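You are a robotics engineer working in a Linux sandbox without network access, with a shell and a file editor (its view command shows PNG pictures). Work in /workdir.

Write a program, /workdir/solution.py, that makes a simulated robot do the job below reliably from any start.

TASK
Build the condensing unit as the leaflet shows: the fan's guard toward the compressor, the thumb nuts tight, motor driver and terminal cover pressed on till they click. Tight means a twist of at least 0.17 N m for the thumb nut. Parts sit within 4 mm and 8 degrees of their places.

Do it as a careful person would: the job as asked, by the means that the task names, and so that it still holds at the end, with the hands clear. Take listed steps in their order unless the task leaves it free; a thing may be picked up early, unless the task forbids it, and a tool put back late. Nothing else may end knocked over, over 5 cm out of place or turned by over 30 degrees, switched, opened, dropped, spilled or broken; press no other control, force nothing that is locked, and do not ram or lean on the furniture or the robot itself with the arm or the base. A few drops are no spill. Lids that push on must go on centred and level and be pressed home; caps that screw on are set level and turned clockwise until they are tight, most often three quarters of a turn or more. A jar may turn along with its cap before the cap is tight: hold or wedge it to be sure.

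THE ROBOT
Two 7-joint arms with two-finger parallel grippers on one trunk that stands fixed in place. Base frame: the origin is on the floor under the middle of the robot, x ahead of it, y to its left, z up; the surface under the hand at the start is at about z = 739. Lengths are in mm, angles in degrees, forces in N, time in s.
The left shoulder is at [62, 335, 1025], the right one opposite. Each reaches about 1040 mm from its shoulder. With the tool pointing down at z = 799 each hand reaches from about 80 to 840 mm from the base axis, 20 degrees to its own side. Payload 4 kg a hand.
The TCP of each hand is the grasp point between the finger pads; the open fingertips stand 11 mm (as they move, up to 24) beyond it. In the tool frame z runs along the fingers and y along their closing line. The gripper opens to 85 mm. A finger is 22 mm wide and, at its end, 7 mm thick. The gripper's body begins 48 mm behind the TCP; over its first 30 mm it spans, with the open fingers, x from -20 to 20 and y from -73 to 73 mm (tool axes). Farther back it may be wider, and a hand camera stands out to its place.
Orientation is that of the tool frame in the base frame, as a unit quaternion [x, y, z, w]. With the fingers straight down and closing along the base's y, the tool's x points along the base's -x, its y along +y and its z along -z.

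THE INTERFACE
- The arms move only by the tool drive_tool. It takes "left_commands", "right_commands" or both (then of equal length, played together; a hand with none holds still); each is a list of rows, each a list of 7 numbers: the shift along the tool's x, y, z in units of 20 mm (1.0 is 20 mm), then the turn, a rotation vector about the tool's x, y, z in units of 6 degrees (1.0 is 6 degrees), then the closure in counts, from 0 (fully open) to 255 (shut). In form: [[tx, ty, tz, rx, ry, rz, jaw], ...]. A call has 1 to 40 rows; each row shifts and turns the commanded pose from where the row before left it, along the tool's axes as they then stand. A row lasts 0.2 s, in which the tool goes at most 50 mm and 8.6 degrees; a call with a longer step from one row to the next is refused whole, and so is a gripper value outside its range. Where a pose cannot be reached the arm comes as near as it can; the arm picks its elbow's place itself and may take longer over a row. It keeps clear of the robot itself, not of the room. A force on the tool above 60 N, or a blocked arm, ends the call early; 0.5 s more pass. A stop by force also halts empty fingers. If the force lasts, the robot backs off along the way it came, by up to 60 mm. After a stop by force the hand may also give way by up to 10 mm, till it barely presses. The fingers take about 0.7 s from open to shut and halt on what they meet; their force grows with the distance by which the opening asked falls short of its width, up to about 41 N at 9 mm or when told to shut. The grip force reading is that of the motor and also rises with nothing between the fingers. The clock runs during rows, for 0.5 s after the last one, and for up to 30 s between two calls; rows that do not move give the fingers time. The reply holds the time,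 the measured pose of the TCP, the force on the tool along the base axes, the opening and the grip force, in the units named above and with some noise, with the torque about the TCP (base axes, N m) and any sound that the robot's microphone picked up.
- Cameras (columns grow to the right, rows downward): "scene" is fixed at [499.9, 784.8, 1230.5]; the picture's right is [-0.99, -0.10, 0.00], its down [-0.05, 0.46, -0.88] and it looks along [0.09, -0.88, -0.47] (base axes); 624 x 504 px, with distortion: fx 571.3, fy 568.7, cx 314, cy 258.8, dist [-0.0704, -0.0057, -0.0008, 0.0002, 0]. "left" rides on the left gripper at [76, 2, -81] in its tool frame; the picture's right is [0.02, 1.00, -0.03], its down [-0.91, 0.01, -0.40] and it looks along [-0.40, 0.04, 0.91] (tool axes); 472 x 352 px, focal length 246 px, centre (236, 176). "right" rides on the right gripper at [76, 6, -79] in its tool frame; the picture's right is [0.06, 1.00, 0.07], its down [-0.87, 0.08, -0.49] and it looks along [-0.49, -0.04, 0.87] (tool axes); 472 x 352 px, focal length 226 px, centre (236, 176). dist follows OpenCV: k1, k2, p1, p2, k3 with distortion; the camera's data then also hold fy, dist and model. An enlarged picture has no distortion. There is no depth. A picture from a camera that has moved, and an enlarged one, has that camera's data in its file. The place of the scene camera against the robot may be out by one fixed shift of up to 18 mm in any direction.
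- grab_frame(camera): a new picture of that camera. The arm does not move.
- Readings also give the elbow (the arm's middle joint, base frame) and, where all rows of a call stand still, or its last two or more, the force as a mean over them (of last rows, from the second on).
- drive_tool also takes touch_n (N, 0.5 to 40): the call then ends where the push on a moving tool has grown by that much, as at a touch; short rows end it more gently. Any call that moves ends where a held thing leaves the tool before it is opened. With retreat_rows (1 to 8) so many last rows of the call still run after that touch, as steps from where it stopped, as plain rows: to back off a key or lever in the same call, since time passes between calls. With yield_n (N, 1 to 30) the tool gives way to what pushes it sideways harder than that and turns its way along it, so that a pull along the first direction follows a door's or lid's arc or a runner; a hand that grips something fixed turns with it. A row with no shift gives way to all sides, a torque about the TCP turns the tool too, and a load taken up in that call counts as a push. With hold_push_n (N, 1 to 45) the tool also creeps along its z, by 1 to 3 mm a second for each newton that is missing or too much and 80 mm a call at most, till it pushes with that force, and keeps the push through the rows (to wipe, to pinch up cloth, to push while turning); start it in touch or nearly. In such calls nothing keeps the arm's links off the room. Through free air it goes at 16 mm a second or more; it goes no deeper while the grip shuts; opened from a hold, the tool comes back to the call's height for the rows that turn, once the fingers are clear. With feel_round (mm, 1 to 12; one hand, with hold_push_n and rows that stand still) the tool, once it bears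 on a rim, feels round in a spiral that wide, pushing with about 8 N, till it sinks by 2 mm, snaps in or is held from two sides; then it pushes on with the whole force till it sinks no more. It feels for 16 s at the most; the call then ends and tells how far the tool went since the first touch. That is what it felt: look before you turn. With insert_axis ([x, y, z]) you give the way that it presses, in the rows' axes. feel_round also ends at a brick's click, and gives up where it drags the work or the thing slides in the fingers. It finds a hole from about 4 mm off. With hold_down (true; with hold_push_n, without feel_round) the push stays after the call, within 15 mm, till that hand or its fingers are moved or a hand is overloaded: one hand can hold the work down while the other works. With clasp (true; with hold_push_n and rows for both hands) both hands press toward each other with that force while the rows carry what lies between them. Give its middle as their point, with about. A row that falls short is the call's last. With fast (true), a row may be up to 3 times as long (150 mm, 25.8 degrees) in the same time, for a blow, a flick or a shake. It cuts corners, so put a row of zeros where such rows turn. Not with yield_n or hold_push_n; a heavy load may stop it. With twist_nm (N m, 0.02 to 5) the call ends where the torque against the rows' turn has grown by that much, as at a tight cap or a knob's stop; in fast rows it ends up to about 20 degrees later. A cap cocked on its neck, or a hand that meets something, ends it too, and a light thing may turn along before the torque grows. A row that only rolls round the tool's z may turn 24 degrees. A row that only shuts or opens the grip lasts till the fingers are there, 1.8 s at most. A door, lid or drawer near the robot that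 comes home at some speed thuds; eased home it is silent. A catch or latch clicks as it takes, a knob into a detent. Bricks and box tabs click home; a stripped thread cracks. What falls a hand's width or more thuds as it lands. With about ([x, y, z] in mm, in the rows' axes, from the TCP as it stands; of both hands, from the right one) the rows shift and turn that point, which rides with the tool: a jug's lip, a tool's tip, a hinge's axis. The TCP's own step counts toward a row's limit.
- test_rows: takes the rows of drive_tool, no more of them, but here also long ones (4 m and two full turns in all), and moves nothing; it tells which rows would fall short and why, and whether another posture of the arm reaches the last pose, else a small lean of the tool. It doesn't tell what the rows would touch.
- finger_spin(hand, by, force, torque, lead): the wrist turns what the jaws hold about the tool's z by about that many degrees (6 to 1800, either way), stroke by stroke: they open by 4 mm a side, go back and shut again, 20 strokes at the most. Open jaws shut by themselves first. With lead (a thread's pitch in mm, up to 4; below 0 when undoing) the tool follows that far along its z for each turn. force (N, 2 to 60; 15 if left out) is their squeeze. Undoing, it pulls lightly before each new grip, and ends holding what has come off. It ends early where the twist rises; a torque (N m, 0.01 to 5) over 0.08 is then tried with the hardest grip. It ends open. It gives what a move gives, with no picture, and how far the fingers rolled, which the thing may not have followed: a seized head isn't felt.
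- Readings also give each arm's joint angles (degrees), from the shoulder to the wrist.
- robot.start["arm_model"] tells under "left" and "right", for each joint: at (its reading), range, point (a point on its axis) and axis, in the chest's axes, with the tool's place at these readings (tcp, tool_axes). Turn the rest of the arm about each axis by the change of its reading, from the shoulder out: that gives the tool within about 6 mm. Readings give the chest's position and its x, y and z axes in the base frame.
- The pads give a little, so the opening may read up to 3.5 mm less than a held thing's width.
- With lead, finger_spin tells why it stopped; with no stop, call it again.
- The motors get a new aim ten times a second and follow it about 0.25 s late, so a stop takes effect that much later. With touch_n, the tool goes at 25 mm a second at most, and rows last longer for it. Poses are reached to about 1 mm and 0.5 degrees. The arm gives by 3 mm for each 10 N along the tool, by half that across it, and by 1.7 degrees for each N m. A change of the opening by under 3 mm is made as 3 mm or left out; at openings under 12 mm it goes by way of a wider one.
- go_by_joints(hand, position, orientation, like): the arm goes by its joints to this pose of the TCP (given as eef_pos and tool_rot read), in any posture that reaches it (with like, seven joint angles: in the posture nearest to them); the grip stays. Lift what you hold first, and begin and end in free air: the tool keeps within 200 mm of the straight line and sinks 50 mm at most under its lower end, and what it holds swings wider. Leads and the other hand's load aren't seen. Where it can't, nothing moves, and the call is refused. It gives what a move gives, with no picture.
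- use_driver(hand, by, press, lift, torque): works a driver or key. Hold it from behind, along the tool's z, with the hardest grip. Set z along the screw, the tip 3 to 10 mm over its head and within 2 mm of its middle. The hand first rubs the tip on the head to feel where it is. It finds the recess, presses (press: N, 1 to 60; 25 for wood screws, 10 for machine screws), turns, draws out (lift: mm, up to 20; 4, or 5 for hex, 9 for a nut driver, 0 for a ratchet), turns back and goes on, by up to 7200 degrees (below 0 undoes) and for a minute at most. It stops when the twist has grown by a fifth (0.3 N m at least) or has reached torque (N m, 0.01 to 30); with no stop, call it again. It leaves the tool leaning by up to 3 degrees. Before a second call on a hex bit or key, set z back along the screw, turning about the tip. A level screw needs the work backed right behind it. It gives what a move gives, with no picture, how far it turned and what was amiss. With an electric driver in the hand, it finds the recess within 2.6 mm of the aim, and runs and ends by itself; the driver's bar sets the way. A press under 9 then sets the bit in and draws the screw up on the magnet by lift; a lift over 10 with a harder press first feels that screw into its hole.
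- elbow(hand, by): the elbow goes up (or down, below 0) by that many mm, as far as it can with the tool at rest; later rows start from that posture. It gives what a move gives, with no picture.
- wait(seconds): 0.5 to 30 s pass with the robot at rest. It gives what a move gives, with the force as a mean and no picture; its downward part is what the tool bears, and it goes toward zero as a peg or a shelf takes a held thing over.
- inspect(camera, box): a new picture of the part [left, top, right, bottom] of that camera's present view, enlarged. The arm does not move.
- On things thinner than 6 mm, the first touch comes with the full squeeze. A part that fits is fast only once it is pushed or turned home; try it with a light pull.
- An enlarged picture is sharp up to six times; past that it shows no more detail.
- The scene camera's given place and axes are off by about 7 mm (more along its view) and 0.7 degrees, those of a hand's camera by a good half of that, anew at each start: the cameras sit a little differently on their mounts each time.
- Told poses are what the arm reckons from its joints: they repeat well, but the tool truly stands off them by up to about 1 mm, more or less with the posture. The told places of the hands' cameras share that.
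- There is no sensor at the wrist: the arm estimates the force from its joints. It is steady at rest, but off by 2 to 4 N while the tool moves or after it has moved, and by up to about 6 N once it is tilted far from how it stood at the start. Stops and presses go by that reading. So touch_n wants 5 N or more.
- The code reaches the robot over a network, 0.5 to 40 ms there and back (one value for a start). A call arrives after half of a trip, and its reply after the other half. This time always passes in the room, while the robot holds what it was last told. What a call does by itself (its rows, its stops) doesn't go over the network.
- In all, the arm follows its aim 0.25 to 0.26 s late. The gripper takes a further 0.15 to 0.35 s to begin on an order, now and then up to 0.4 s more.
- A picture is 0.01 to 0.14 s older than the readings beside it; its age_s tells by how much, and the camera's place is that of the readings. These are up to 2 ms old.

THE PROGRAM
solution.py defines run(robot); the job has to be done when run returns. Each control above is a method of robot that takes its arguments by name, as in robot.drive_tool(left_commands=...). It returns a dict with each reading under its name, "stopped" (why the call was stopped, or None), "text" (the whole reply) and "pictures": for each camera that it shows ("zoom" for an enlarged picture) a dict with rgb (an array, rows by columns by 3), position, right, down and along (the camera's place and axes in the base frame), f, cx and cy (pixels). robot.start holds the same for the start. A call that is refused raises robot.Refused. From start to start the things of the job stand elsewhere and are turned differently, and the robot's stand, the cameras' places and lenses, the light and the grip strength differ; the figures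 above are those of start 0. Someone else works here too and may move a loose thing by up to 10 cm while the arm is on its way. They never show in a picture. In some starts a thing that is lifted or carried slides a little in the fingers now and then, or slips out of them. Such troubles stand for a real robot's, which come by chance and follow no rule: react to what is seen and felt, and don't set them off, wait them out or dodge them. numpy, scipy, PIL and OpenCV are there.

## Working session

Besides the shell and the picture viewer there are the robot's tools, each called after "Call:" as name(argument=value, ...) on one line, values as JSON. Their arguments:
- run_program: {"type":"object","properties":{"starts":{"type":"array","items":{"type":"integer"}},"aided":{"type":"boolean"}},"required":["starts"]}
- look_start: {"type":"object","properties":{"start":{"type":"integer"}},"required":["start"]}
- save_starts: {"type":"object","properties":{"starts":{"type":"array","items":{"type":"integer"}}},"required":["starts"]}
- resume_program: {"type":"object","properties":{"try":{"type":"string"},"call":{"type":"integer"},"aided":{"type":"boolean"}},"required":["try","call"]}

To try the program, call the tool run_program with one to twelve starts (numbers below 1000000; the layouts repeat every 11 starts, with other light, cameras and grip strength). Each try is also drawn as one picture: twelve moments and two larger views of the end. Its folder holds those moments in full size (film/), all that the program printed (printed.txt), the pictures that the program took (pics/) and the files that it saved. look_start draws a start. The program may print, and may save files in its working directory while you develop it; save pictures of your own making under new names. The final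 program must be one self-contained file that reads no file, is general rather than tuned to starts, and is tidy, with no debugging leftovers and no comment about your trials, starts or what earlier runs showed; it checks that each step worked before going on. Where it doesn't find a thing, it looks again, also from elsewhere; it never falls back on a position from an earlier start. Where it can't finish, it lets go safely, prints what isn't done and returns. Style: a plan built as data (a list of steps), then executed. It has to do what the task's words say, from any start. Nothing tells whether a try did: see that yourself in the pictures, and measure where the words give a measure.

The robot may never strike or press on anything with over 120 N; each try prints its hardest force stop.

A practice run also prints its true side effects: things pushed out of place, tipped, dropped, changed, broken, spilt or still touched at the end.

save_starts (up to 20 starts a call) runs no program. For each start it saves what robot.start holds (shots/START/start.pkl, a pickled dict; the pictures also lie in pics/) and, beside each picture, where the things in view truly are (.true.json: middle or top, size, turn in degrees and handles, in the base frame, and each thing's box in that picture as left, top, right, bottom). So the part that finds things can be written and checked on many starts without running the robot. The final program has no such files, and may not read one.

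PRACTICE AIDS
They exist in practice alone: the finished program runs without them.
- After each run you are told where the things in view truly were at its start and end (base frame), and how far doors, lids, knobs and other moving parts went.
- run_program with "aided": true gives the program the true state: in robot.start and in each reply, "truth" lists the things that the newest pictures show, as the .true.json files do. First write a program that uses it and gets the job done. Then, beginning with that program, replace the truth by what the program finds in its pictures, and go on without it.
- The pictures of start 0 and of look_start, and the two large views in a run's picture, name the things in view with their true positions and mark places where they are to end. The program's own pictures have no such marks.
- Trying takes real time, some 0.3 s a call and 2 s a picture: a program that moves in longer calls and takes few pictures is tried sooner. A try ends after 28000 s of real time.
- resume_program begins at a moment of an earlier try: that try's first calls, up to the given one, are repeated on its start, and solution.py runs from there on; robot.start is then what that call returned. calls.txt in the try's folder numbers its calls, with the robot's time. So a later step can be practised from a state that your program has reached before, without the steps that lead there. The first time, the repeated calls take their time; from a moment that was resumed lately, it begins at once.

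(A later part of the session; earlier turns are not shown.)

Call:
run_program(starts=[204,205,206,207,208,209,210,212], aided=true)

```text
start 204: the program ran to its end; ended at 1674 s after 679 calls; force stops 0; side effects: none; picture: runs/033_start204/film.png
truly, at the start (base frame, mm): compressor mount middle [658.0, -323.0, 750.0], turned -98.0 degrees; compressor mount middle [553.0, -303.0, 750.0], turned -69.0 degrees; compressor mount middle [592.0, -364.0, 750.0], turned -77.0 degrees; small compressor middle [761.0, -356.0, 799.0], turned -104.0 degrees; guarded fan middle [775.0, 130.0, 788.0], turned -99.0 degrees; finned condenser middle [712.0, 325.0, 813.0], turned 86.0 degrees; small receiver middle [776.0, 259.0, 813.0], turned -69.0 degrees; discharge pipe middle [717.0, 389.0, 769.0], turned 176.0 degrees; liquid pipe middle [653.0, 263.0, 770.0], turned 176.0 degrees; thumb nut middle [514.0, -209.0, 750.0], turned -73.0 degrees; thumb nut middle [485.0, -299.0, 750.0], turned -102.0 degrees; thumb nut middle [524.0, -384.0, 750.0], turned -120.0 degrees; terminal cover middle [475.0, -412.0, 751.0], turned -74.0 degrees; motor driver middle [667.0, -495.0, 767.0], turned -33.0 degrees; base pan middle [720.0, -90.0, 763.0], turned -103.0 degrees
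truly, at the end (base frame, mm): compressor mount middle [755.0, -164.0, 761.0], turned -74.0 degrees; compressor mount middle [675.0, -234.0, 761.0], turned -58.0 degrees; compressor mount middle [654.0, -128.0, 761.0], turned -67.0 degrees; small compressor middle [690.0, -189.0, 826.0], turned -109.0 degrees; guarded fan middle [747.0, -31.0, 800.0], turned -109.0 degrees; finned condenser middle [758.0, 2.0, 819.0], turned 71.0 degrees; small receiver middle [646.0, -53.0, 819.0], turned -5.0 degrees; discharge pipe middle [761.0, -89.0, 895.0], turned -126.0 degrees; liquid pipe middle [674.0, -16.0, 896.0], turned -127.0 degrees; thumb nut middle [756.0, -163.0, 781.0], turned -149.0 degrees; thumb nut middle [675.0, -234.0, 781.0], turned 108.0 degrees; thumb nut middle [654.0, -128.0, 781.0], turned -74.0 degrees; terminal cover middle [686.0, -183.0, 862.0], turned -13.0 degrees; motor driver middle [594.0, -177.0, 779.0], turned 71.0 degrees; parts board middle [712.0, 321.0, 749.0], turned -94.0 degrees
Trouble with 'set the fan': the fan does not go into its seat.
Trouble with 'set the receiver': the left arm was stopped on its way.
The condensing unit is built.

start 205: the program ran to its end; ended at 1932 s after 784 calls; force stops 0; side effects: none; picture: runs/033_start205/film.png
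truly, at the start (base frame, mm): compressor mount middle [631.0, -245.0, 754.0], turned -86.0 degrees; compressor mount middle [602.0, -32.0, 754.0], turned -126.0 degrees; compressor mount middle [627.0, -74.0, 754.0], turned -73.0 degrees; small compressor middle [833.0, -124.0, 806.0], turned -54.0 degrees; guarded fan middle [705.0, 345.0, 795.0], turned -74.0 degrees; finned condenser middle [678.0, 525.0, 822.0], turned 75.0 degrees; small receiver middle [730.0, 442.0, 822.0], turned 102.0 degrees; liquid pipe middle [602.0, 473.0, 776.0], turned 165.0 degrees; thumb nut middle [534.0, -83.0, 754.0], turned -78.0 degrees; thumb nut middle [716.0, -78.0, 754.0], turned -119.0 degrees; thumb nut middle [620.0, -146.0, 754.0], turned -81.0 degrees; terminal cover middle [723.0, -275.0, 755.0], turned -118.0 degrees; motor driver middle [824.0, -271.0, 772.0], turned 10.0 degrees; base pan middle [730.0, 138.0, 769.0], turned -83.0 degrees; parts board middle [677.0, 521.0, 753.0], turned -105.0 degrees
truly, at the end (base frame, mm): compressor mount middle [567.0, 107.0, 767.0], turned -81.0 degrees; compressor mount middle [677.0, 68.0, 767.0], turned -139.0 degrees; compressor mount middle [589.0, -8.0, 767.0], turned -113.0 degrees; small compressor middle [605.0, 40.0, 836.0], turned -109.0 degrees; guarded fan middle [667.0, 210.0, 808.0], turned -109.0 degrees; finned condenser middle [679.0, 244.0, 828.0], turned 71.0 degrees; small receiver middle [560.0, 187.0, 828.0], turned 43.0 degrees; discharge pipe middle [683.0, 146.0, 910.0], turned -127.0 degrees; liquid pipe middle [589.0, 226.0, 911.0], turned -127.0 degrees; thumb nut middle [567.0, 106.0, 788.0], turned 103.0 degrees; thumb nut middle [676.0, 68.0, 791.0], turned 46.0 degrees; thumb nut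 middle [589.0, -7.0, 788.0], turned -57.0 degrees; terminal cover middle [600.0, 47.0, 874.0], turned -72.0 degrees; motor driver middle [503.0, 55.0, 785.0], turned 71.0 degrees; parts board middle [677.0, 521.0, 753.0], turned -105.0 degrees
Trouble with 'set thumb nut 1': the thumb nut has slipped.
Trouble with 'tighten thumb nut 1': the thumb nut is not seen on its stud.
Trouble with 'tighten thumb nut 1': the thumb nut is not seen on its stud.
Trouble with 'tighten thumb nut 1': the thumb nut is not seen on its stud.
Trouble with 'tighten thumb nut 2': the thumb nut is not on its stud.
The condensing unit is built.

start 206: the program ran to its end; ended at 1333 s after 540 calls; force stops 0; side effects: none; picture: runs/033_start206/film.png
truly, at the start (base frame, mm): compressor mount middle [503.0, -256.0, 741.0], turned -84.0 degrees; compressor mount middle [598.0, -221.0, 741.0], turned -120.0 degrees; compressor mount middle [532.0, -225.0, 741.0], turned -137.0 degrees; small compressor middle [757.0, -272.0, 787.0], turned -85.0 degrees; guarded fan middle [792.0, 213.0, 777.0], turned -94.0 degrees; finned condenser middle [716.0, 393.0, 801.0], turned 55.0 degrees; small receiver middle [735.0, 307.0, 801.0], turned 66.0 degrees; discharge pipe middle [752.0, 442.0, 759.0], turned 145.0 degrees; liquid pipe middle [638.0, 372.0, 760.0], turned 145.0 degrees; thumb nut middle [538.0, -140.0, 741.0], turned -62.0 degrees; thumb nut middle [546.0, -301.0, 741.0], turned -88.0 degrees; thumb nut middle [743.0, -176.0, 741.0], turned -103.0 degrees; terminal cover middle [617.0, -399.0, 742.0], turned -119.0 degrees; motor driver middle [721.0, -391.0, 757.0], turned -15.0 degrees; base pan middle [728.0, 14.0, 754.0], turned -94.0 degrees
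truly, at the end (base frame, mm): compressor mount middle [612.0, -2.0, 752.0], turned -85.0 degrees; compressor mount middle [708.0, -35.0, 752.0], turned -76.0 degrees; compressor mount middle [631.0, -102.0, 752.0], turned -168.0 degrees; small compressor middle [646.0, -60.0, 814.0], turned -109.0 degrees; guarded fan middle [701.0, 90.0, 788.0], turned -109.0 degrees; finned condenser middle [711.0, 121.0, 806.0], turned 71.0 degrees; small receiver middle [605.0, 70.0, 806.0], turned 6.0 degrees; discharge pipe middle [714.0, 34.0, 878.0], turned -127.0 degrees; liquid pipe middle [632.0, 105.0, 880.0], turned -127.0 degrees; thumb nut middle [631.0, -102.0, 771.0], turned 170.0 degrees; thumb nut middle [612.0, -2.0, 771.0], turned -119.0 degrees; thumb nut middle [709.0, -35.0, 771.0], turned 112.0 degrees; terminal cover middle [642.0, -54.0, 847.0], turned -75.0 degrees; motor driver middle [556.0, -48.0, 768.0], turned 71.0 degrees; parts board middle [714.0, 390.0, 740.0], turned -125.0 degrees
The condensing unit is built.

start 207: the program ran to its end; ended at 1577 s after 636 calls; force stops 0; side effects: none; picture: runs/033_start207/film.png
truly, at the start (base frame, mm): compressor mount middle [484.0, 213.0, 746.0], turned -57.0 degrees; compressor mount middle [588.0, 276.0, 746.0], turned -17.0 degrees; compressor mount middle [544.0, 156.0, 746.0], turned -70.0 degrees; small compressor middle [783.0, 341.0, 795.0], turned -60.0 degrees; guarded fan middle [393.0, 640.0, 784.0], turned -45.0 degrees; finned condenser middle [385.0, 845.0, 809.0], turned 127.0 degrees; small receiver middle [477.0, 836.0, 809.0], turned -141.0 degrees; discharge pipe middle [346.0, 896.0, 765.0], turned -143.0 degrees; liquid pipe middle [380.0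, 758.0, 766.0], turned -143.0 degrees; thumb nut middle [695.0, 234.0, 746.0], turned -38.0 degrees; thumb nut middle [605.0, 189.0, 746.0], turned -88.0 degrees; thumb nut middle [606.0, 99.0, 746.0], turned -54.0 degrees; terminal cover middle [652.0, 52.0, 747.0], turned -37.0 degrees; motor driver middle [883.0, 279.0, 763.0], turned 27.0 degrees; base pan middle [523.0, 436.0, 759.0], turned -13.0 degrees
truly, at the end (base frame, mm): compressor mount middle [665.0, 424.0, 758.0], turned -28.0 degrees; compressor mount middle [585.0, 496.0, 758.0], turned -46.0 degrees; compressor mount middle [561.0, 391.0, 758.0], turned -35.0 degrees; small compressor middle [619.0, 434.0, 823.0], turned -13.0 degrees; guarded fan middle [453.0, 472.0, 796.0], turned -13.0 degrees; finned condenser middle [420.0, 480.0, 815.0], turned 167.0 degrees; small receiver middle [487.0, 374.0, 815.0], turned -147.0 degrees; discharge pipe middle [512.0, 494.0, 892.0], turned 150.0 degrees; liquid pipe middle [448.0, 398.0, 893.0], turned 150.0 degrees; thumb nut middle [585.0, 496.0, 778.0], turned -99.0 degrees; thumb nut middle [665.0, 423.0, 778.0], turned 148.0 degrees; thumb nut middle [561.0, 391.0, 778.0], turned -147.0 degrees; terminal cover middle [613.0, 429.0, 859.0], turned -30.0 degrees; motor driver middle [617.0, 337.0, 775.0], turned 167.0 degrees; base pan middle [523.0, 436.0, 759.0], turned -13.0 degrees
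Trouble with 'set mount 3': the fingers did not get hold of the mount.
The condensing unit is built.

start 208: the program ran to its end; ended at 1345 s after 570 calls; force stops 0; side effects: none; picture: runs/033_start208/film.png
truly, at the start (base frame, mm): compressor mount middle [501.0, -182.0, 749.0], turned -94.0 degrees; compressor mount middle [563.0, -372.0, 749.0], turned -94.0 degrees; compressor mount middle [574.0, -415.0, 749.0], turned -78.0 degrees; small compressor middle [695.0, -446.0, 800.0], turned -108.0 degrees; guarded fan middle [738.0, 82.0, 789.0], turned -107.0 degrees; finned condenser middle [726.0, 243.0, 815.0], turned 86.0 degrees; small receiver middle [794.0, 172.0, 815.0], turned 78.0 degrees; discharge pipe middle [731.0, 311.0, 769.0], turned 176.0 degrees; liquid pipe middle [663.0, 177.0, 770.0], turned 176.0 degrees; thumb nut middle [484.0, -534.0, 749.0], turned -130.0 degrees; thumb nut middle [455.0, -356.0, 749.0], turned -78.0 degrees; thumb nut middle [533.0, -437.0, 749.0], turned -99.0 degrees; terminal cover middle [547.0, -309.0, 750.0], turned -129.0 degrees; motor driver middle [610.0, -556.0, 767.0], turned -21.0 degrees; base pan middle [740.0, -165.0, 763.0], turned -123.0 degrees; parts board middle [726.0, 239.0, 748.0], turned -94.0 degrees
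truly, at the end (base frame, mm): compressor mount middle [668.0, -186.0, 761.0], turned -93.0 degrees; compressor mount middle [762.0, -250.0, 761.0], turned -95.0 degrees; compressor mount middle [661.0, -301.0, 761.0], turned -92.0 degrees; small compressor middle [688.0, -258.0, 830.0], turned -124.0 degrees; guarded fan middle [789.0, -112.0, 802.0], turned -124.0 degrees; finned condenser middle [809.0, -82.0, 822.0], turned 56.0 degrees; small receiver middle [681.0, -107.0, 822.0], turned 108.0 degrees; discharge pipe middle [788.0, -176.0, 902.0], turned -142.0 degrees; liquid pipe middle [718.0, -77.0, 903.0], turned -142.0 degrees; thumb nut middle [668.0, -186.0, 782.0], turned -99.0 degrees; thumb nut middle [661.0, -300.0, 782.0], turned 47.0 degrees; thumb nut middle [763.0, -249.0, 785.0], turned 80.0 degrees; terminal cover middle [685.0, -251.0, 867.0], turned -114.0 degrees; motor driver middle [594.0, -220.0, 779.0], turned 56.0 degrees
Trouble with 'set mount 1': the mount is not where it was.
The condensing unit is built.

start 209: the program ran to its end; ended at 1368 s after 561 calls; force stops 0; side effects: none; picture: runs/033_start209/film.png
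truly, at the start (base frame, mm): compressor mount middle [553.0, -300.0, 746.0], turned -79.0 degrees; compressor mount middle [604.0, -345.0, 746.0], turned -85.0 degrees; compressor mount middle [514.0, -421.0, 746.0], turned -91.0 degrees; small compressor middle [696.0, -388.0, 792.0], turned -118.0 degrees; guarded fan middle [699.0, 115.0, 782.0], turned -120.0 degrees; finned condenser middle [689.0, 255.0, 806.0], turned 88.0 degrees; small receiver middle [751.0, 195.0, 806.0], turned -68.0 degrees; discharge pipe middle [691.0, 315.0, 764.0], turned 178.0 degrees; liquid pipe middle [636.0, 195.0, 765.0], turned 178.0 degrees; thumb nut middle [481.0, -259.0, 746.0], turned -94.0 degrees; thumb nut middle [607.0, -547.0, 746.0], turned -70.0 degrees; thumb nut middle [555.0, -381.0, 746.0], turned -90.0 degrees; terminal cover middle [498.0, -304.0, 747.0], turned -121.0 degrees; motor driver middle [707.0, -522.0, 762.0], turned -25.0 degrees; base pan middle [742.0, -101.0, 759.0], turned -80.0 degrees; parts board middle [689.0, 251.0, 746.0], turned -92.0 degrees
truly, at the end (base frame, mm): compressor mount middle [706.0, -249.0, 758.0], turned -75.0 degrees; compressor mount middle [757.0, -162.0, 758.0], turned -127.0 degrees; compressor mount middle [655.0, -162.0, 758.0], turned -76.0 degrees; small compressor middle [706.0, -205.0, 819.0], turned -90.0 degrees; guarded fan middle [709.0, -47.0, 793.0], turned -90.0 degrees; finned condenser middle [709.0, -15.0, 811.0], turned 90.0 degrees; small receiver middle [626.0, -97.0, 811.0], turned -52.0 degrees; discharge pipe middle [740.0, -95.0, 883.0], turned -108.0 degrees; liquid pipe middle [639.0, -56.0, 884.0], turned 72.0 degrees; thumb nut middle [756.0, -162.0, 776.0], turned -127.0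 degrees; thumb nut middle [655.0, -162.0, 776.0], turned -136.0 degrees; thumb nut middle [706.0, -249.0, 776.0], turned 99.0 degrees; terminal cover middle [701.0, -201.0, 852.0], turned -62.0 degrees; motor driver middle [617.0, -223.0, 774.0], turned 90.0 degrees
The condensing unit is built.

start 210: the program ran to its end; ended at 2020 s after 751 calls; force stops 0; side effects: none; picture: runs/033_start210/film.png
truly, at the start (base frame, mm): compressor mount middle [699.0, -69.0, 742.0], turned -41.0 degrees; compressor mount middle [750.0, -162.0, 742.0], turned -111.0 degrees; compressor mount middle [611.0, -159.0, 742.0], turned -110.0 degrees; small compressor middle [879.0, -108.0, 791.0], turned -62.0 degrees; guarded fan middle [653.0, 343.0, 781.0], turned -78.0 degrees; finned condenser middle [606.0, 511.0, 806.0], turned 89.0 degrees; small receiver middle [674.0, 448.0, 806.0], turned -68.0 degrees; discharge pipe middle [608.0, 575.0, 762.0], turned 179.0 degrees; liquid pipe middle [550.0, 446.0, 763.0], turned 179.0 degrees; thumb nut middle [685.0, -131.0, 742.0], turned -90.0 degrees; thumb nut middle [556.0, -6.0, 742.0], turned -91.0 degrees; thumb nut middle [627.0, -247.0, 742.0], turned -97.0 degrees; terminal cover middle [697.0, -214.0, 743.0], turned -95.0 degrees; motor driver middle [929.0, -252.0, 759.0], turned 13.0 degrees; base pan middle [766.0, 165.0, 756.0], turned -127.0 degrees; parts board middle [606.0, 507.0, 742.0], turned -91.0 degrees
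truly, at the end (base frame, mm): compressor mount middle [730.0, 101.0, 754.0], turned -35.0 degrees; compressor mount middle [625.0, 75.0, 754.0], turned -105.0 degrees; compressor mount middle [654.0, 179.0, 754.0], turned -80.0 degrees; small compressor middle [659.0, 107.0, 819.0], turned -136.0 degrees; guarded fan middle [782.0, 222.0, 793.0], turned -137.0 degrees; finned condenser middle [807.0, 246.0, 812.0], turned 44.0 degrees; small receiver middle [684.0, 251.0, 812.0], turned -124.0 degrees; discharge pipe middle [768.0, 163.0, 888.0], turned -154.0 degrees; liquid pipe middle [725.0, 270.0, 889.0], turned -155.0 degrees; thumb nut middle [625.0, 76.0, 774.0], turned 163.0 degrees; thumb nut middle [729.0, 101.0, 774.0], turned -137.0 degrees; thumb nut middle [655.0, 179.0, 774.0], turned -158.0 degrees; terminal cover middle [658.0, 115.0, 855.0], turned -98.0 degrees; motor driver middle [580.0, 163.0, 772.0], turned 43.0 degrees; parts board middle [606.0, 507.0, 742.0], turned -91.0 degrees
Trouble with 'set the compressor': the right arm was stopped on its way.
Trouble with 'set the compressor': the left arm was stopped on its way.
Trouble with 'set the compressor': the left arm was stopped on its way.
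Trouble with 'set the compressor': the fingers did not get hold of the compressor.
Trouble with 'set the compressor': the fingers did not get hold of the compressor.
Trouble with 'set the compressor': the fingers did not get hold of the compressor.
Trouble with 'set thumb nut 2': the right arm was stopped on its way.
The condensing unit is built.

start 212: the program ran to its end; ended at 1621 s after 616 calls; force stops 0; side effects: none; picture: runs/033_start212/film.png
truly, at the start (base frame, mm): compressor mount middle [569.0, 12.0, 753.0], turned -56.0 degrees; compressor mount middle [632.0, -164.0, 753.0], turned -92.0 degrees; compressor mount middle [679.0, -150.0, 753.0], turned -51.0 degrees; small compressor middle [828.0, -114.0, 799.0], turned -91.0 degrees; guarded fan middle [666.0, 349.0, 789.0], turned -96.0 degrees; finned condenser middle [677.0, 495.0, 812.0], turned 79.0 degrees; small receiver middle [728.0, 427.0, 812.0], turned 65.0 degrees; discharge pipe middle [688.0, 554.0, 771.0], turned 169.0 degrees; liquid pipe middle [615.0, 445.0, 772.0], turned 169.0 degrees; thumb nut middle [540.0, -52.0, 753.0], turned -64.0 degrees; thumb nut middle [580.0, -51.0, 753.0], turned -62.0 degrees; thumb nut middle [556.0, -150.0, 753.0], turned -48.0 degrees; terminal cover middle [691.0, -195.0, 754.0], turned -91.0 degrees; motor driver middle [903.0, -262.0, 769.0], turned -37.0 degrees; parts board middle [676.0, 492.0, 753.0], turned -101.0 degrees; base pan middle [684.0, 140.0, 766.0], turned -80.0 degrees
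truly, at the end (base frame, mm): compressor mount middle [736.0, 104.0, 764.0], turned -46.0 degrees; compressor mount middle [636.0, 93.0, 764.0], turned -75.0 degrees; compressor mount middle [695.0, 12.0, 764.0], turned 5.0 degrees; small compressor middle [691.0, 56.0, 825.0], turned -84.0 degrees; guarded fan middle [677.0, 210.0, 800.0], turned -84.0 degrees; finned condenser middle [673.0, 242.0, 817.0], turned 96.0 degrees; small receiver middle [601.0, 153.0, 817.0], turned -11.0 degrees; discharge pipe middle [712.0, 167.0, 888.0], turned 78.0 degrees; liquid pipe middle [609.0, 194.0, 889.0], turned 78.0 degrees; thumb nut middle [695.0, 12.0, 783.0], turned -93.0 degrees; thumb nut middle [736.0, 103.0, 783.0], turned -128.0 degrees; thumb nut middle [637.0, 93.0, 783.0], turned -112.0 degrees; terminal cover middle [685.0, 59.0, 857.0], turned -46.0 degrees; motor driver middle [606.0, 29.0, 780.0], turned 96.0 degrees; parts board middle [676.0, 492.0, 753.0], turned -101.0 degrees
Trouble with 'set the motor driver': the right arm was stopped on its way.
Trouble with 'set the fan': the left arm was stopped on its way.
The condensing unit is built.
```

```bash
cd /workdir; cat dev/ev.sh; W=170 dev/ev.sh 033_start208 "tighten thumb nut 2"; W=170 dev/ev.sh 033_start208 "tighten thumb nut 1" | tail -22
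```

```text
#!/bin/bash
# ev.sh RUN "step" [pattern]: events of a step
awk -v s="== $2" '/== / && !/== trouble/ {on=index($0,s)>0} on' runs/$1/dev.txt | grep -E "${3:-INJECT|examine|TROUBLE|grip|plan move|in hand|down}" | grep -v "was stopped" | sed -E 's/ +/ /g; s/\[ /[/g; s/([0-9]\.[0-9])[0-9]( |\])/\1\2/g' | cut -c1-${W:-170}
```

```bash
cd /workdir && grep -n "==\|TROUBLE" runs/033_start205/dev.txt | head -40; W=170 dev/ev.sh 033_start205 "tighten thumb nut 2" | tail -42
```

```text
1:[2] == find the base pan and the parts 1
38:[72] == set mount 1 125
47:[88] == set mount 2 155
56:[104] == set mount 3 184
65:[119] == bring the studs within reach 208
72:[130] == set the compressor 245
82:[150] == set thumb nut 1 294
106:[198] TROUBLE the thumb nut has slipped
107:[198] == trouble 371
115:[223] == set thumb nut 1 437
124:[238] == set thumb nut 2 462
133:[254] == set thumb nut 3 493
142:[270] == tighten thumb nut 1 526
151:[295] TROUBLE the thumb nut is not seen on its stud
152:[295] == trouble 647
158:[307] == tighten thumb nut 1 679
165:[325] TROUBLE the thumb nut is not seen on its stud
166:[325] == trouble 792
176:[362] == set thumb nut 2 921
205:[416] == tighten thumb nut 1 1031
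212:[437] TROUBLE the thumb nut is not seen on its stud
213:[437] == trouble 1079
218:[448] == tighten thumb nut 1 1102
232:[490] == tighten thumb nut 2 1181
234:[492] TROUBLE the thumb nut is not on its stud
235:[492] == trouble 1185
240:[503] == tighten thumb nut 2 1208
266:[577] == tighten thumb nut 3 1570
288:[642] == set the motor driver 1879
297:[658] == press the motor driver home 1910
301:[665] == set the terminal cover 1920
310:[681] == press the terminal cover home 1951
315:[690] == set the fan 1974
324:[707] == set the receiver 2006
333:[722] == set the condenser 2033
342:[737] == set the liquid pipe 2061
353:[760] == set the discharge pipe 2094
[492] TROUBLE the thumb nut is not on its stud
```

```bash
cd /workdir && c(){ sed -E 's/ +/ /g; s/\[ /[/g; s/([0-9]\.[0-9])[0-9]( |\])/\1\2/g' | cut -c1-150; }; sed -n '142,176p;205,266p' runs/033_start205/dev.txt | c; echo; awk '/== tighten thumb nut 2/{on=1} /== tighten thumb nut 3/{on=0} on' runs/033_start208/dev.txt | c
```

```text
[270] == tighten thumb nut 1 526
[272] sight thumb nut [723.1 72. 787.8] 0.1 moved [0.8 0.1 -0. 0. -0. 0.4] support 0.9
[276] nut [-0.6 -0.1 -1.2] 0.8 [[723.0, 72.0, 795.0], -120.0, 0]
[276] tighten left 50 6.8
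[282] nut [-0.1 -0.2 -1.1] 0.8 [[723.0, 72.0, 795.0], 9.0, 0]
[282] tighten left 50 5.64
[288] nut [-6.4 0.9 -1.3] 0.7 [[717.0, 73.0, 794.0], 145.0, 0]
[288] tighten left 50 4.31
[295] nut [0.8 0.4 3.6] 0.4 [[708.0, 70.0, 794.0], 109.0, 0]
[295] TROUBLE the thumb nut is not seen on its stud
[295] == trouble 647
[298] sight base pan [644.4 133.7 745.4] -99.3 moved [-1.6 -8.0 0. -0. -0. -2.1] support 0.39
[299] sight base pan [641.5 133.8 745.4] -100.8 moved [-1.4 -11.0 0. -0. -0. -3.7] support 0.72
[303] sight thumb nut [632.1 -17.4 787.8] -4.8 moved [-0.5 1.0 0. -0. 0. -0.0] support 0.81
[306] sight thumb nut [708.1 70.0 784.1] -3.3 moved [6.8 -0.8 -0. 0. 0. 0.2] support 0.9
[307] sight thumb nut [594.1 92.0 787.8] -3.5 moved [-0.3 0.9 0. 0. 0. 0.1] support 0.79
[307] == tighten thumb nut 1 679
[309] sight thumb nut [707.1 69.9 784.1] -3.6 moved [-0.9 -0.0 0. -0. -0. -0.3] support 0.84
[313] nut [0.7 0.3 0.9] 0.8 [[708.0, 70.0, 794.0], 106.0, 0]
[313] tighten left 50 5.23
[319] nut [-1.8 -0.2 -0.6] 0.9 [[706.0, 70.0, 793.0], -129.0, 0]
[319] tighten left 50 4.6
[325] nut [0.5 0.1 1.1] 0.3 [[698.0, 68.0, 792.0], 7.0, 0]
[325] TROUBLE the thumb nut is not seen on its stud
[325] == trouble 792
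[328] sight base pan [634.6 134.3 745.4] -103.1 moved [0.8 -6.8 0. -0. -0. -2.2] support 0.74
[332] sight thumb nut [612.4 -19.1 787.8] -7.1 moved [-6.4 -3.4 0. -0. 0. -0.1 ] support 0.51
[335] sight thumb nut [697.7 68.2 784.4] -5.7 moved [1.0 0.2 0. 0. 0. 0.1] support 0.83
[336] sight thumb nut [585.9 94.4 787.8] -5.7 moved [0.2 0.0 0. 0. -0. 0.0] support 0.79
[344] work out thumb nut 0.4 0.4 0.1 18.9 146.14
[344] examine thumb nut [619.3 -16.5 796.4] -> thumb nut [617.6 -18.8 775.0] tilt 146.1 bottom 16.0 support 0.0
[352] colour thumb nut [715. -65. 758.1] 0.66
[360] work out thumb nut 0.8 0.8 0.8 -0.1 90.04
[360] examine thumb nut [715. -65. 758.1] -> thumb nut [717.6 -69.9 758.1] tilt 90.0 bottom 0.0 support 0.86
[362] == set thumb nut 2 921
[416] == tighten thumb nut 1 1031
[419] sight thumb nut [698.7 68.1 784.4] -6.6 moved [1.9 -0.3 -0. 0. 0. -0.9] support 0.84
[423] nut [-0.6 -0.2 -1.1] 0.8 [[698.0, 68.0, 792.0], 7.0, 0]
[423] tighten left 50 3.45
[430] nut [-4.5 0.2 0.0] 0.8 [[693.0, 68.0, 792.0], -33.0, 0]
[430] tighten left 50 3.48
[437] nut [-0.3 0.2 -3.1] 0.3 [[688.0, 68.0, 792.0], -85.0, 0]
[437] TROUBLE the thumb nut is not seen on its stud
[437] == trouble 1079
[440] sight base pan [628.3 137.5 745.4] -105.7 moved [-1.4 -5.8 0. 0. -0. -2.6] support 0.77
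[444] sight thumb nut [605.7 -12.3 787.8] -2.4 moved [-0.4 1.0 0. -0. 0. 0.6] support 0.82
[447] sight thumb nut [688.5 68.4 783.3] -9.7 moved [3.5 0.7 -0. 0. 0. -0.4] support 0.82
[448] sight thumb nut [577.7 100.2 787.8] -8.0 moved [-0.1 0.3 0. 0. -0. 0.3] support 0.83
[448] == tighten thumb nut 1 1102
[450] sight thumb nut [688.5 68. 783.3 ] -9.8 moved [0.1 -0.3 0. 0. -0. -0.0] support 0.82
[454] nut [-0.0 0.0 -0.1] 0.8 [[688.0, 68.0, 792.0], -85.0, 0]
[454] tighten left 50 3.35
[461] nut [-0.5 -0.0 -0.4] 0.8 [[688.0, 68.0, 791.0], -134.0, 0]
[461] tighten left 50 2.94
[468] nut [-3.9 0.1 -0.8] 0.7 [[685.0, 68.0, 791.0], -179.0, 0]
[468] tighten left 50 2.14
[475] nut [-3.9 -0.4 -0.1] 0.7 [[681.0, 68.0, 791.0], 137.0, 0]
[475] tighten left 50 1.99
[482] nut [-1.3 0.2 0.7] 0.8 [[678.0, 68.0, 791.0], 93.0, 0]
[482] tighten left 50 2.72
[489] nut [-3.8 -0.2 -1.2] 0.7 [[676.0, 68.0, 791.0], 46.0, 0]
[489] tighten left 50 1.44
[490] == tighten thumb nut 2 1181
[492] sight thumb nut [612.2 -15.7 787.8] -2.3 moved [6.5 -3.0 -0. 0. -0. 0.1] support 0.08
[492] TROUBLE the thumb nut is not on its stud
[492] == trouble 1185
[495] sight base pan [621.0 140.0 745.4] -108.1 moved [-0.4 -7.6 0. -0. 0. -2.4] support 0.5
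[496] sight base pan [620.2 140.7 745.4] -109.2 moved [-0.9 -8.6 0. -0. -0. -3.5] support 0.71
[500] sight thumb nut [588.7 -7.5 787.8] -6.5 moved [0.2 -0.0 0. -0. 0. -0.5] support 0.8
[503] sight thumb nut [567.0 105.9 787.8] -12.2 moved [-0.3 -0.8 -0. -0. 0. -0.6] support 0.79
[503] == tighten thumb nut 2 1208
[506] sight thumb nut [587.4 -7.7 787.8] -6.4 moved [-1.2 -0.3 -0. -0. 0. 0.0] support 0.91
[510] nut [1.0 0.4 -1.3] 0.9 [[589.0, -7.0, 795.0], 91.0, 0]
[510] tighten left 50 6.74
[516] nut [-0.1 -0.0 -0.7] 0.8 [[589.0, -7.0, 795.0], -141.0, 0]
[516] tighten left 50 5.99
[522] nut [0.0 0.2 -0.7] 0.9 [[589.0, -7.0, 794.0], -9.0, 0]
[522] tighten left 50 5.22
[528] nut [0.1 -0.1 -0.9] 0.8 [[589.0, -7.0, 793.0], 126.0, 0]
[528] tighten left 50 4.23
[534] nut [-0.0 0.0 -0.8] 0.9 [[589.0, -7.0, 792.0], -99.0, 0]
[534] tighten left 50 3.34
[540] nut [-0.0 -0.1 -0.8] 0.8 [[589.0, -7.0, 791.0], 37.0, 0]
[540] tighten left 50 2.51
[546] nut [-0.0 -0.2 -0.5] 0.8 [[589.0, -7.0, 790.0], 171.0, 0]
[546] tighten left 50 1.92
[552] nut [0.0 0.3 -1.1] 0.8 [[589.0, -7.0, 790.0], -54.0, 0]
[552] tighten left 50 0.75
[558] nut [0.1 -0.0 -0.6] 0.8 [[589.0, -7.0, 789.0], 81.0, 0]
[558] tighten left 50 0.07
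[564] nut [-0.2 -0.1 -0.3] 0.8 [[589.0, -7.0, 788.0], -53.0, 0]
[564] tighten left 50 -0.26
[570] nut [0.0 0.0 -0.2] 0.8 [[589.0, -7.0, 788.0], -57.0, 0]
[570] tighten left 50 -0.53
[576] nut [-0.1 0.0 0.1] 0.8 [[589.0, -7.0, 788.0], -57.0, 0]
[576] tighten left 50 -0.34
[577] == tighten thumb nut 3 1570

[291] == tighten thumb nut 2 760
[293] sight thumb nut [659.9 -301.1 782.6] -1.9 moved [-1.8 0.1 0. -0. -0. -0.1] support 0.84
[297] nut [1.0 0.3 -1.5] 0.8 [[661.0, -300.0, 789.0], 149.0, 0]
[297] tighten right 49 6.4
[303] nut [-0.0 0.0 -1.0] 0.8 [[661.0, -300.0, 788.0], -95.0, 0]
[303] tighten right 49 5.37
[309] nut [0.0 0.3 -1.4] 0.8 [[661.0, -300.0, 788.0], 24.0, 0]
[309] tighten right 49 3.97
[315] nut [-0.2 -0.3 -0.1] 0.8 [[661.0, -300.0, 787.0], 159.0, 0]
[315] tighten right 49 3.86
[321] nut [0.3 0.0 -1.2] 0.8 [[661.0, -300.0, 786.0], -66.0, 0]
[321] tighten right 49 2.58
[327] nut [-0.1 0.0 -0.7 ] 0.8 [[661.0, -300.0, 785.0], 69.0, 0]
[327] tighten right 49 1.87
[333] nut [0.0 -0.0 -0.9] 0.8 [[661.0, -300.0, 784.0], -156.0, 0]
[333] tighten right 49 0.94
[339] nut [0.0 0.1 -1.1] 0.8 [[661.0, -300.0, 783.0], -21.0, 0]
[339] tighten right 49 -0.17
[345] nut [-0.0 -0.1 -0.7] 0.8 [[661.0, -300.0, 783.0], 113.0, 0]
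[345] tighten right 49 -0.91
[351] nut [-0. -0.0 0.0] 0.8 [[661.0, -300.0, 782.0], 50.0, 0]
[351] tighten right 49 -0.87
[357] nut [0.1 0.2 -0.2] 0.8 [[661.0, -300.0, 782.0], 50.0, 0]
[357] tighten right 49 -1.13
[363] nut [-0.1 -0.2 0.1] 0.8 [[661.0, -300.0, 782.0], 46.0, 0]
[363] tighten right 49 -0.94
```

```bash
cd /workdir && c(){ sed -E 's/ +/ /g; s/\[ /[/g; s/([0-9]\.[0-9])[0-9]( |\])/\1\2/g' | cut -c1-150; }; awk '/== tighten thumb nut 1/{on=1} /== tighten thumb nut 2/{on=0} on' runs/033_start208/dev.txt | grep -v " tighten " | c; for s in 204 205 206 207 208 209 210 212; do echo $s $(grep gauge runs/033_start$s/dev.txt | awk '{print $NF}'); done; sed -n '276,296p' runs/033_start205/log.txt | grep drive | cut -c1-260; grep -n "def hand_points" -B42 -A28 src/20_models.py
```

```text
[235] sight thumb nut [765.3 -249.8 782.6] 1.2 moved [0.4 -1.2 -0. -0. -0. 1.0] support 0.83
[239] nut [-1.2 0.4 -2.1] 0.8 [[763.0, -249.0, 789.0], -60.0, 0]
[245] nut [0.1 0.1 -0.5 ] 0.8 [[763.0, -249.0, 789.0], 74.0, 0]
[251] nut [-0.1 -0.0 -0.7] 0.8 [[763.0, -249.0, 788.0], -153.0, 0]
[257] nut [-0.0 -0.0 -1.1] 0.8 [[763.0, -249.0, 787.0], -19.0, 0]
[263] nut [-0.5 -0.1 -0.9] 0.8 [[763.0, -249.0, 786.0], 117.0, 0]
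[269] nut [0.0 0.2 -0.4] 0.8 [[763.0, -249.0, 785.0], -108.0, 0]
[276] nut [-0.1 -0.1 0.1] 0.8 [[763.0, -249.0, 785.0], -144.0, 0]
[283] nut [0.0 -0.2 -0.4] 0.8 [[763.0, -249.0, 785.0], 177.0, 0]
[290] nut [0.2 -0.0 -0.0] 0.8 [[763.0, -249.0, 785.0], 80.0, 0]
204 100.05 100.25
205 107.43 107.1
206 94.97 94.83
207 100.58 100.84
208 105.6 106.05
209 94.0 93.91
210 99.84 99.98
212 93.0 92.54
277 drive_tool {'left_commands': 1} 604.1 [722.9, 71.4, 815.7] [-0.4, -0.6, -1.3] [0.03, -0.07, -0.05] 33.3 0.0 [20.7, 72.0, -3.2, 23.7, 3.3, 84.6, -80.0] []
278 drive_tool {'left_commands': 37, 'twist_nm': 1.2} 619.2 [722.7, 71.7, 815.6] [0.4, -1.0, -1.1] [0.19, 0.07, -0.06] 33.9 0.1 [15.1, 74.3, -37.2, 24.2, 35.8, 86.1, -37.4] []
279 drive_tool {'left_commands': 3} 620.5 [722.1, 71.5, 814.4] [-1.2, -1.2, -0.9] [0.27, -0.26, -0.05] 33.9 0.1 [15.1, 74.2, -37.2, 24.6, 35.8, 85.8, -37.5] []
281 drive_tool {'left_commands': 9} 622.9 [722.8, 71.8, 815.8] [0.0, -0.6, -2.5] [0.09, -0.04, -0.38] 33.9 0.1 [16.0, 73.4, -30.5, 24.5, 29.3, 85.1, -85.9] []
283 drive_tool {'left_commands': 1} 624.1 [722.7, 71.6, 813.3] [0.7, -1.1, -2.1] [0.21, 0.1, -0.22] 33.9 0.0 [16.4, 74.3, -30.4, 22.7, 29.2, 86.3, -85.8] []
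284 drive_tool {'left_commands': 37, 'twist_nm': 1.2} 639.5 [722.1, 72.0, 814.1] [1.5, 0.4, 0.0] [-0.18, 0.34, -0.05] 33.9 0.0 [15.3, 75.2, -39.2, 22.5, 37.7, 87.5, -37.4] []
285 drive_tool {'left_commands': 3} 640.6 [723.1, 72.0, 814.3] [0.6, 0.5, 0.4] [-0.17, 0.14, -0.16] 33.9 0.1 [15.0, 74.8, -39.2, 23.6, 37.7, 86.6, -37.8] []
287 drive_tool {'left_commands': 9} 643.0 [722.1, 72.4, 813.5] [-2.8, 0.8, -2.6] [0.29, -0.3, -0.15] 34.4 0.6 [15.4, 73.4, -32.6, 25.7, 31.2, 84.4, -86.7] []
289 drive_tool {'left_commands': 1} 644.2 [716.3, 71.9, 812.4] [-1.3, -0.1, -1.1] [0.05, -0.15, 0.0] 33.9 0.1 [15.0, 72.7, -32.6, 27.8, 31.0, 83.8, -87.2] []
290 drive_tool {'left_commands': 37, 'twist_nm': 1.2} 646.3 [706.9, 70.9, 814.0] [-0.2, -2.5, -0.9] [0.17, -0.08, -0.2] 34.4 0.0 [18.7, 76.9, -36.8, 17.6, 38.3, 93.4, -47.2] ['stopped in row 5 (left hand): the torque grew by the amount asked; the commanded pos
291 drive_tool {'left_commands': 2} 647.2 [710.8, 69.5, 813.2] [1.4, -2.6, 0.2] [0.25, 0.36, -0.06] 33.9 0.1 [17.1, 75.4, -37.5, 22.0, 38.0, 89.7, -47.6] []
292 drive_tool {'left_commands': 4} 648.5 [716.3, 72.3, 814.1] [-2.3, -5.8, 3.3] [0.68, -0.11, -0.2] 33.9 0.1 [14.1, 73.4, -39.3, 27.7, 37.7, 84.8, -39.4] []
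294 drive_tool {'left_commands': 8} 650.6 [715.3, 74.6, 809.3] [-1.1, 1.4, -3.2] [0.17, -0.03, -0.27] 34.4 1.3 [14.2, 72.6, -34.3, 29.3, 32.6, 82.9, -87.8] []
296 drive_tool {'left_commands': 40} 659.7 [538.3, 168.2, 1045.4] [-0.3, -1.6, -0.9] [0.19, -0.22, -0.17] 85.1 0.1 [-36.8, 14.6, -66.5, 112.6, 39.7, 27.7, -36.2] []
167-    return np.sqrt(57.5 ** 2 - (gap / 2 - 5.5) ** 2) - 32.8
168-
169-
170-def pads_mesh(gap):
171-    tip, arc = fingertip(gap), np.radians(np.linspace(0, 90, 5))
172-    half = [(11, tip - 37.5), *zip(6.1 + 4.9 * np.cos(arc), tip - 4.9 + 4.9 * np.sin(arc))]
173-    outline = half + [(-x, z) for x, z in half[::-1]]
174-    rings = [np.array([(x, -gap / 2 - y, z) for x, z in outline]) for y in (0.1, 2.05, 6.7)]
175-    rings = [0 * rings[0] + rings[0].mean(0), *rings, 0 * rings[-1] + rings[-1].mean(0)]
176-    return Mesh(*[(carry(pose(yaw=yaw), rings), "black black grey") for yaw in (0, 180)])
177-
178-
179-@lru_cache(maxsize=None)
180-def fingers_mesh(gap, pads=True):
181-    """What the fingers hide from the hand's camera."""
182-    tip, y, lofts = fingertip(gap), gap / 2, []
183-    for side in (pose(), pose(yaw=180)):
184-        links = [(y + 1, tip - 40), (5, -85), (75, -90), (y + 33, tip - 46), (y + 10, tip - 37)]
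185-        lofts += [block(8, 4, tip - 45, tip - 5, "black", side @ pose((0, y + 10.6, 0))),
186-                  prism(links, -16, 16, "black", side @ pose(yaw=90, roll=90))]
187-        if pads:
188-            lofts.append(block(12, 4.2, tip - 38, tip + 0.8, "black", side @ pose((0, y + 3.4, 0))))
189-    return Mesh(*lofts)
190-
191-
192-def hand_boxes(gap):
193-    """Boxes round the half of the hand with y above 0, as their low and high corners."""
194-    tip, y = fingertip(gap), gap / 2
195-    return np.array([[(-11, y, tip - 38), (11, y + 7, tip + 1)],
196-                     [(-7, y + 7, tip - 38), (7, y + 14, tip - 5)],
197-                     [(-14, y + 1, tip - 50), (14, y + 16, tip - 37)],
198-                     [(-15, y, tip - 60), (15, y + 33, tip - 43)],
199-                     [(-18, y / 2 + 4, -60), (18, y / 2 + 50, tip - 60)],
200-                     [(-20, 0, -95), (20, 30, -48)],
201-                     [(-16, 0, -95), (16, y / 4 + 63, -58)],
202-                     [(-56, 0, -122), (0, 22, -82)],
203-                     [(30, 0, -128), (106, 21, -76)],
204-                     [(0, 0, -170), (74, 48, -140)],
205-                     [(-42, 0, -330), (42, 42, -95)]]).transpose(1, 0, 2)
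206-
207-
208-@lru_cache(maxsize=None)
209:def hand_points(gap, spacing=40):
210-    """Points all over the hand."""
211-    grids = [[np.linspace(low, high, int((high - low) / spacing) + 2) for low, high in box]
212-             for box in hand_boxes(gap).transpose(1, 2, 0)[1:]]
213-    return np.r_[np.unique(pads_mesh(gap).quads.reshape(-1, 3), axis=0),
214-                 [(x, side * y, z) for grid in grids for x, y, z, side in itertools.product(*grid, (1, -1))]]
215-
216-
217-def hand_clearance(tool, gap, points):
218-    """The least distance from the hand to any of the points, up to 40 mm."""
219-    local = carry(inv(tool), points)
220-    local[:, 1] = np.abs(local[:, 1])
221-    local = local[(local[:, 2] < 65) & (local[:, 1] < 115) & (np.abs(local[:, 0] - 25) < 120), None]
222-    low, high = hand_boxes(gap)
223-    outside = np.maximum(np.maximum(low - local, local - high), 0)
224-    return float(np.sqrt((outside ** 2).sum(2).min(initial=1600)))
```

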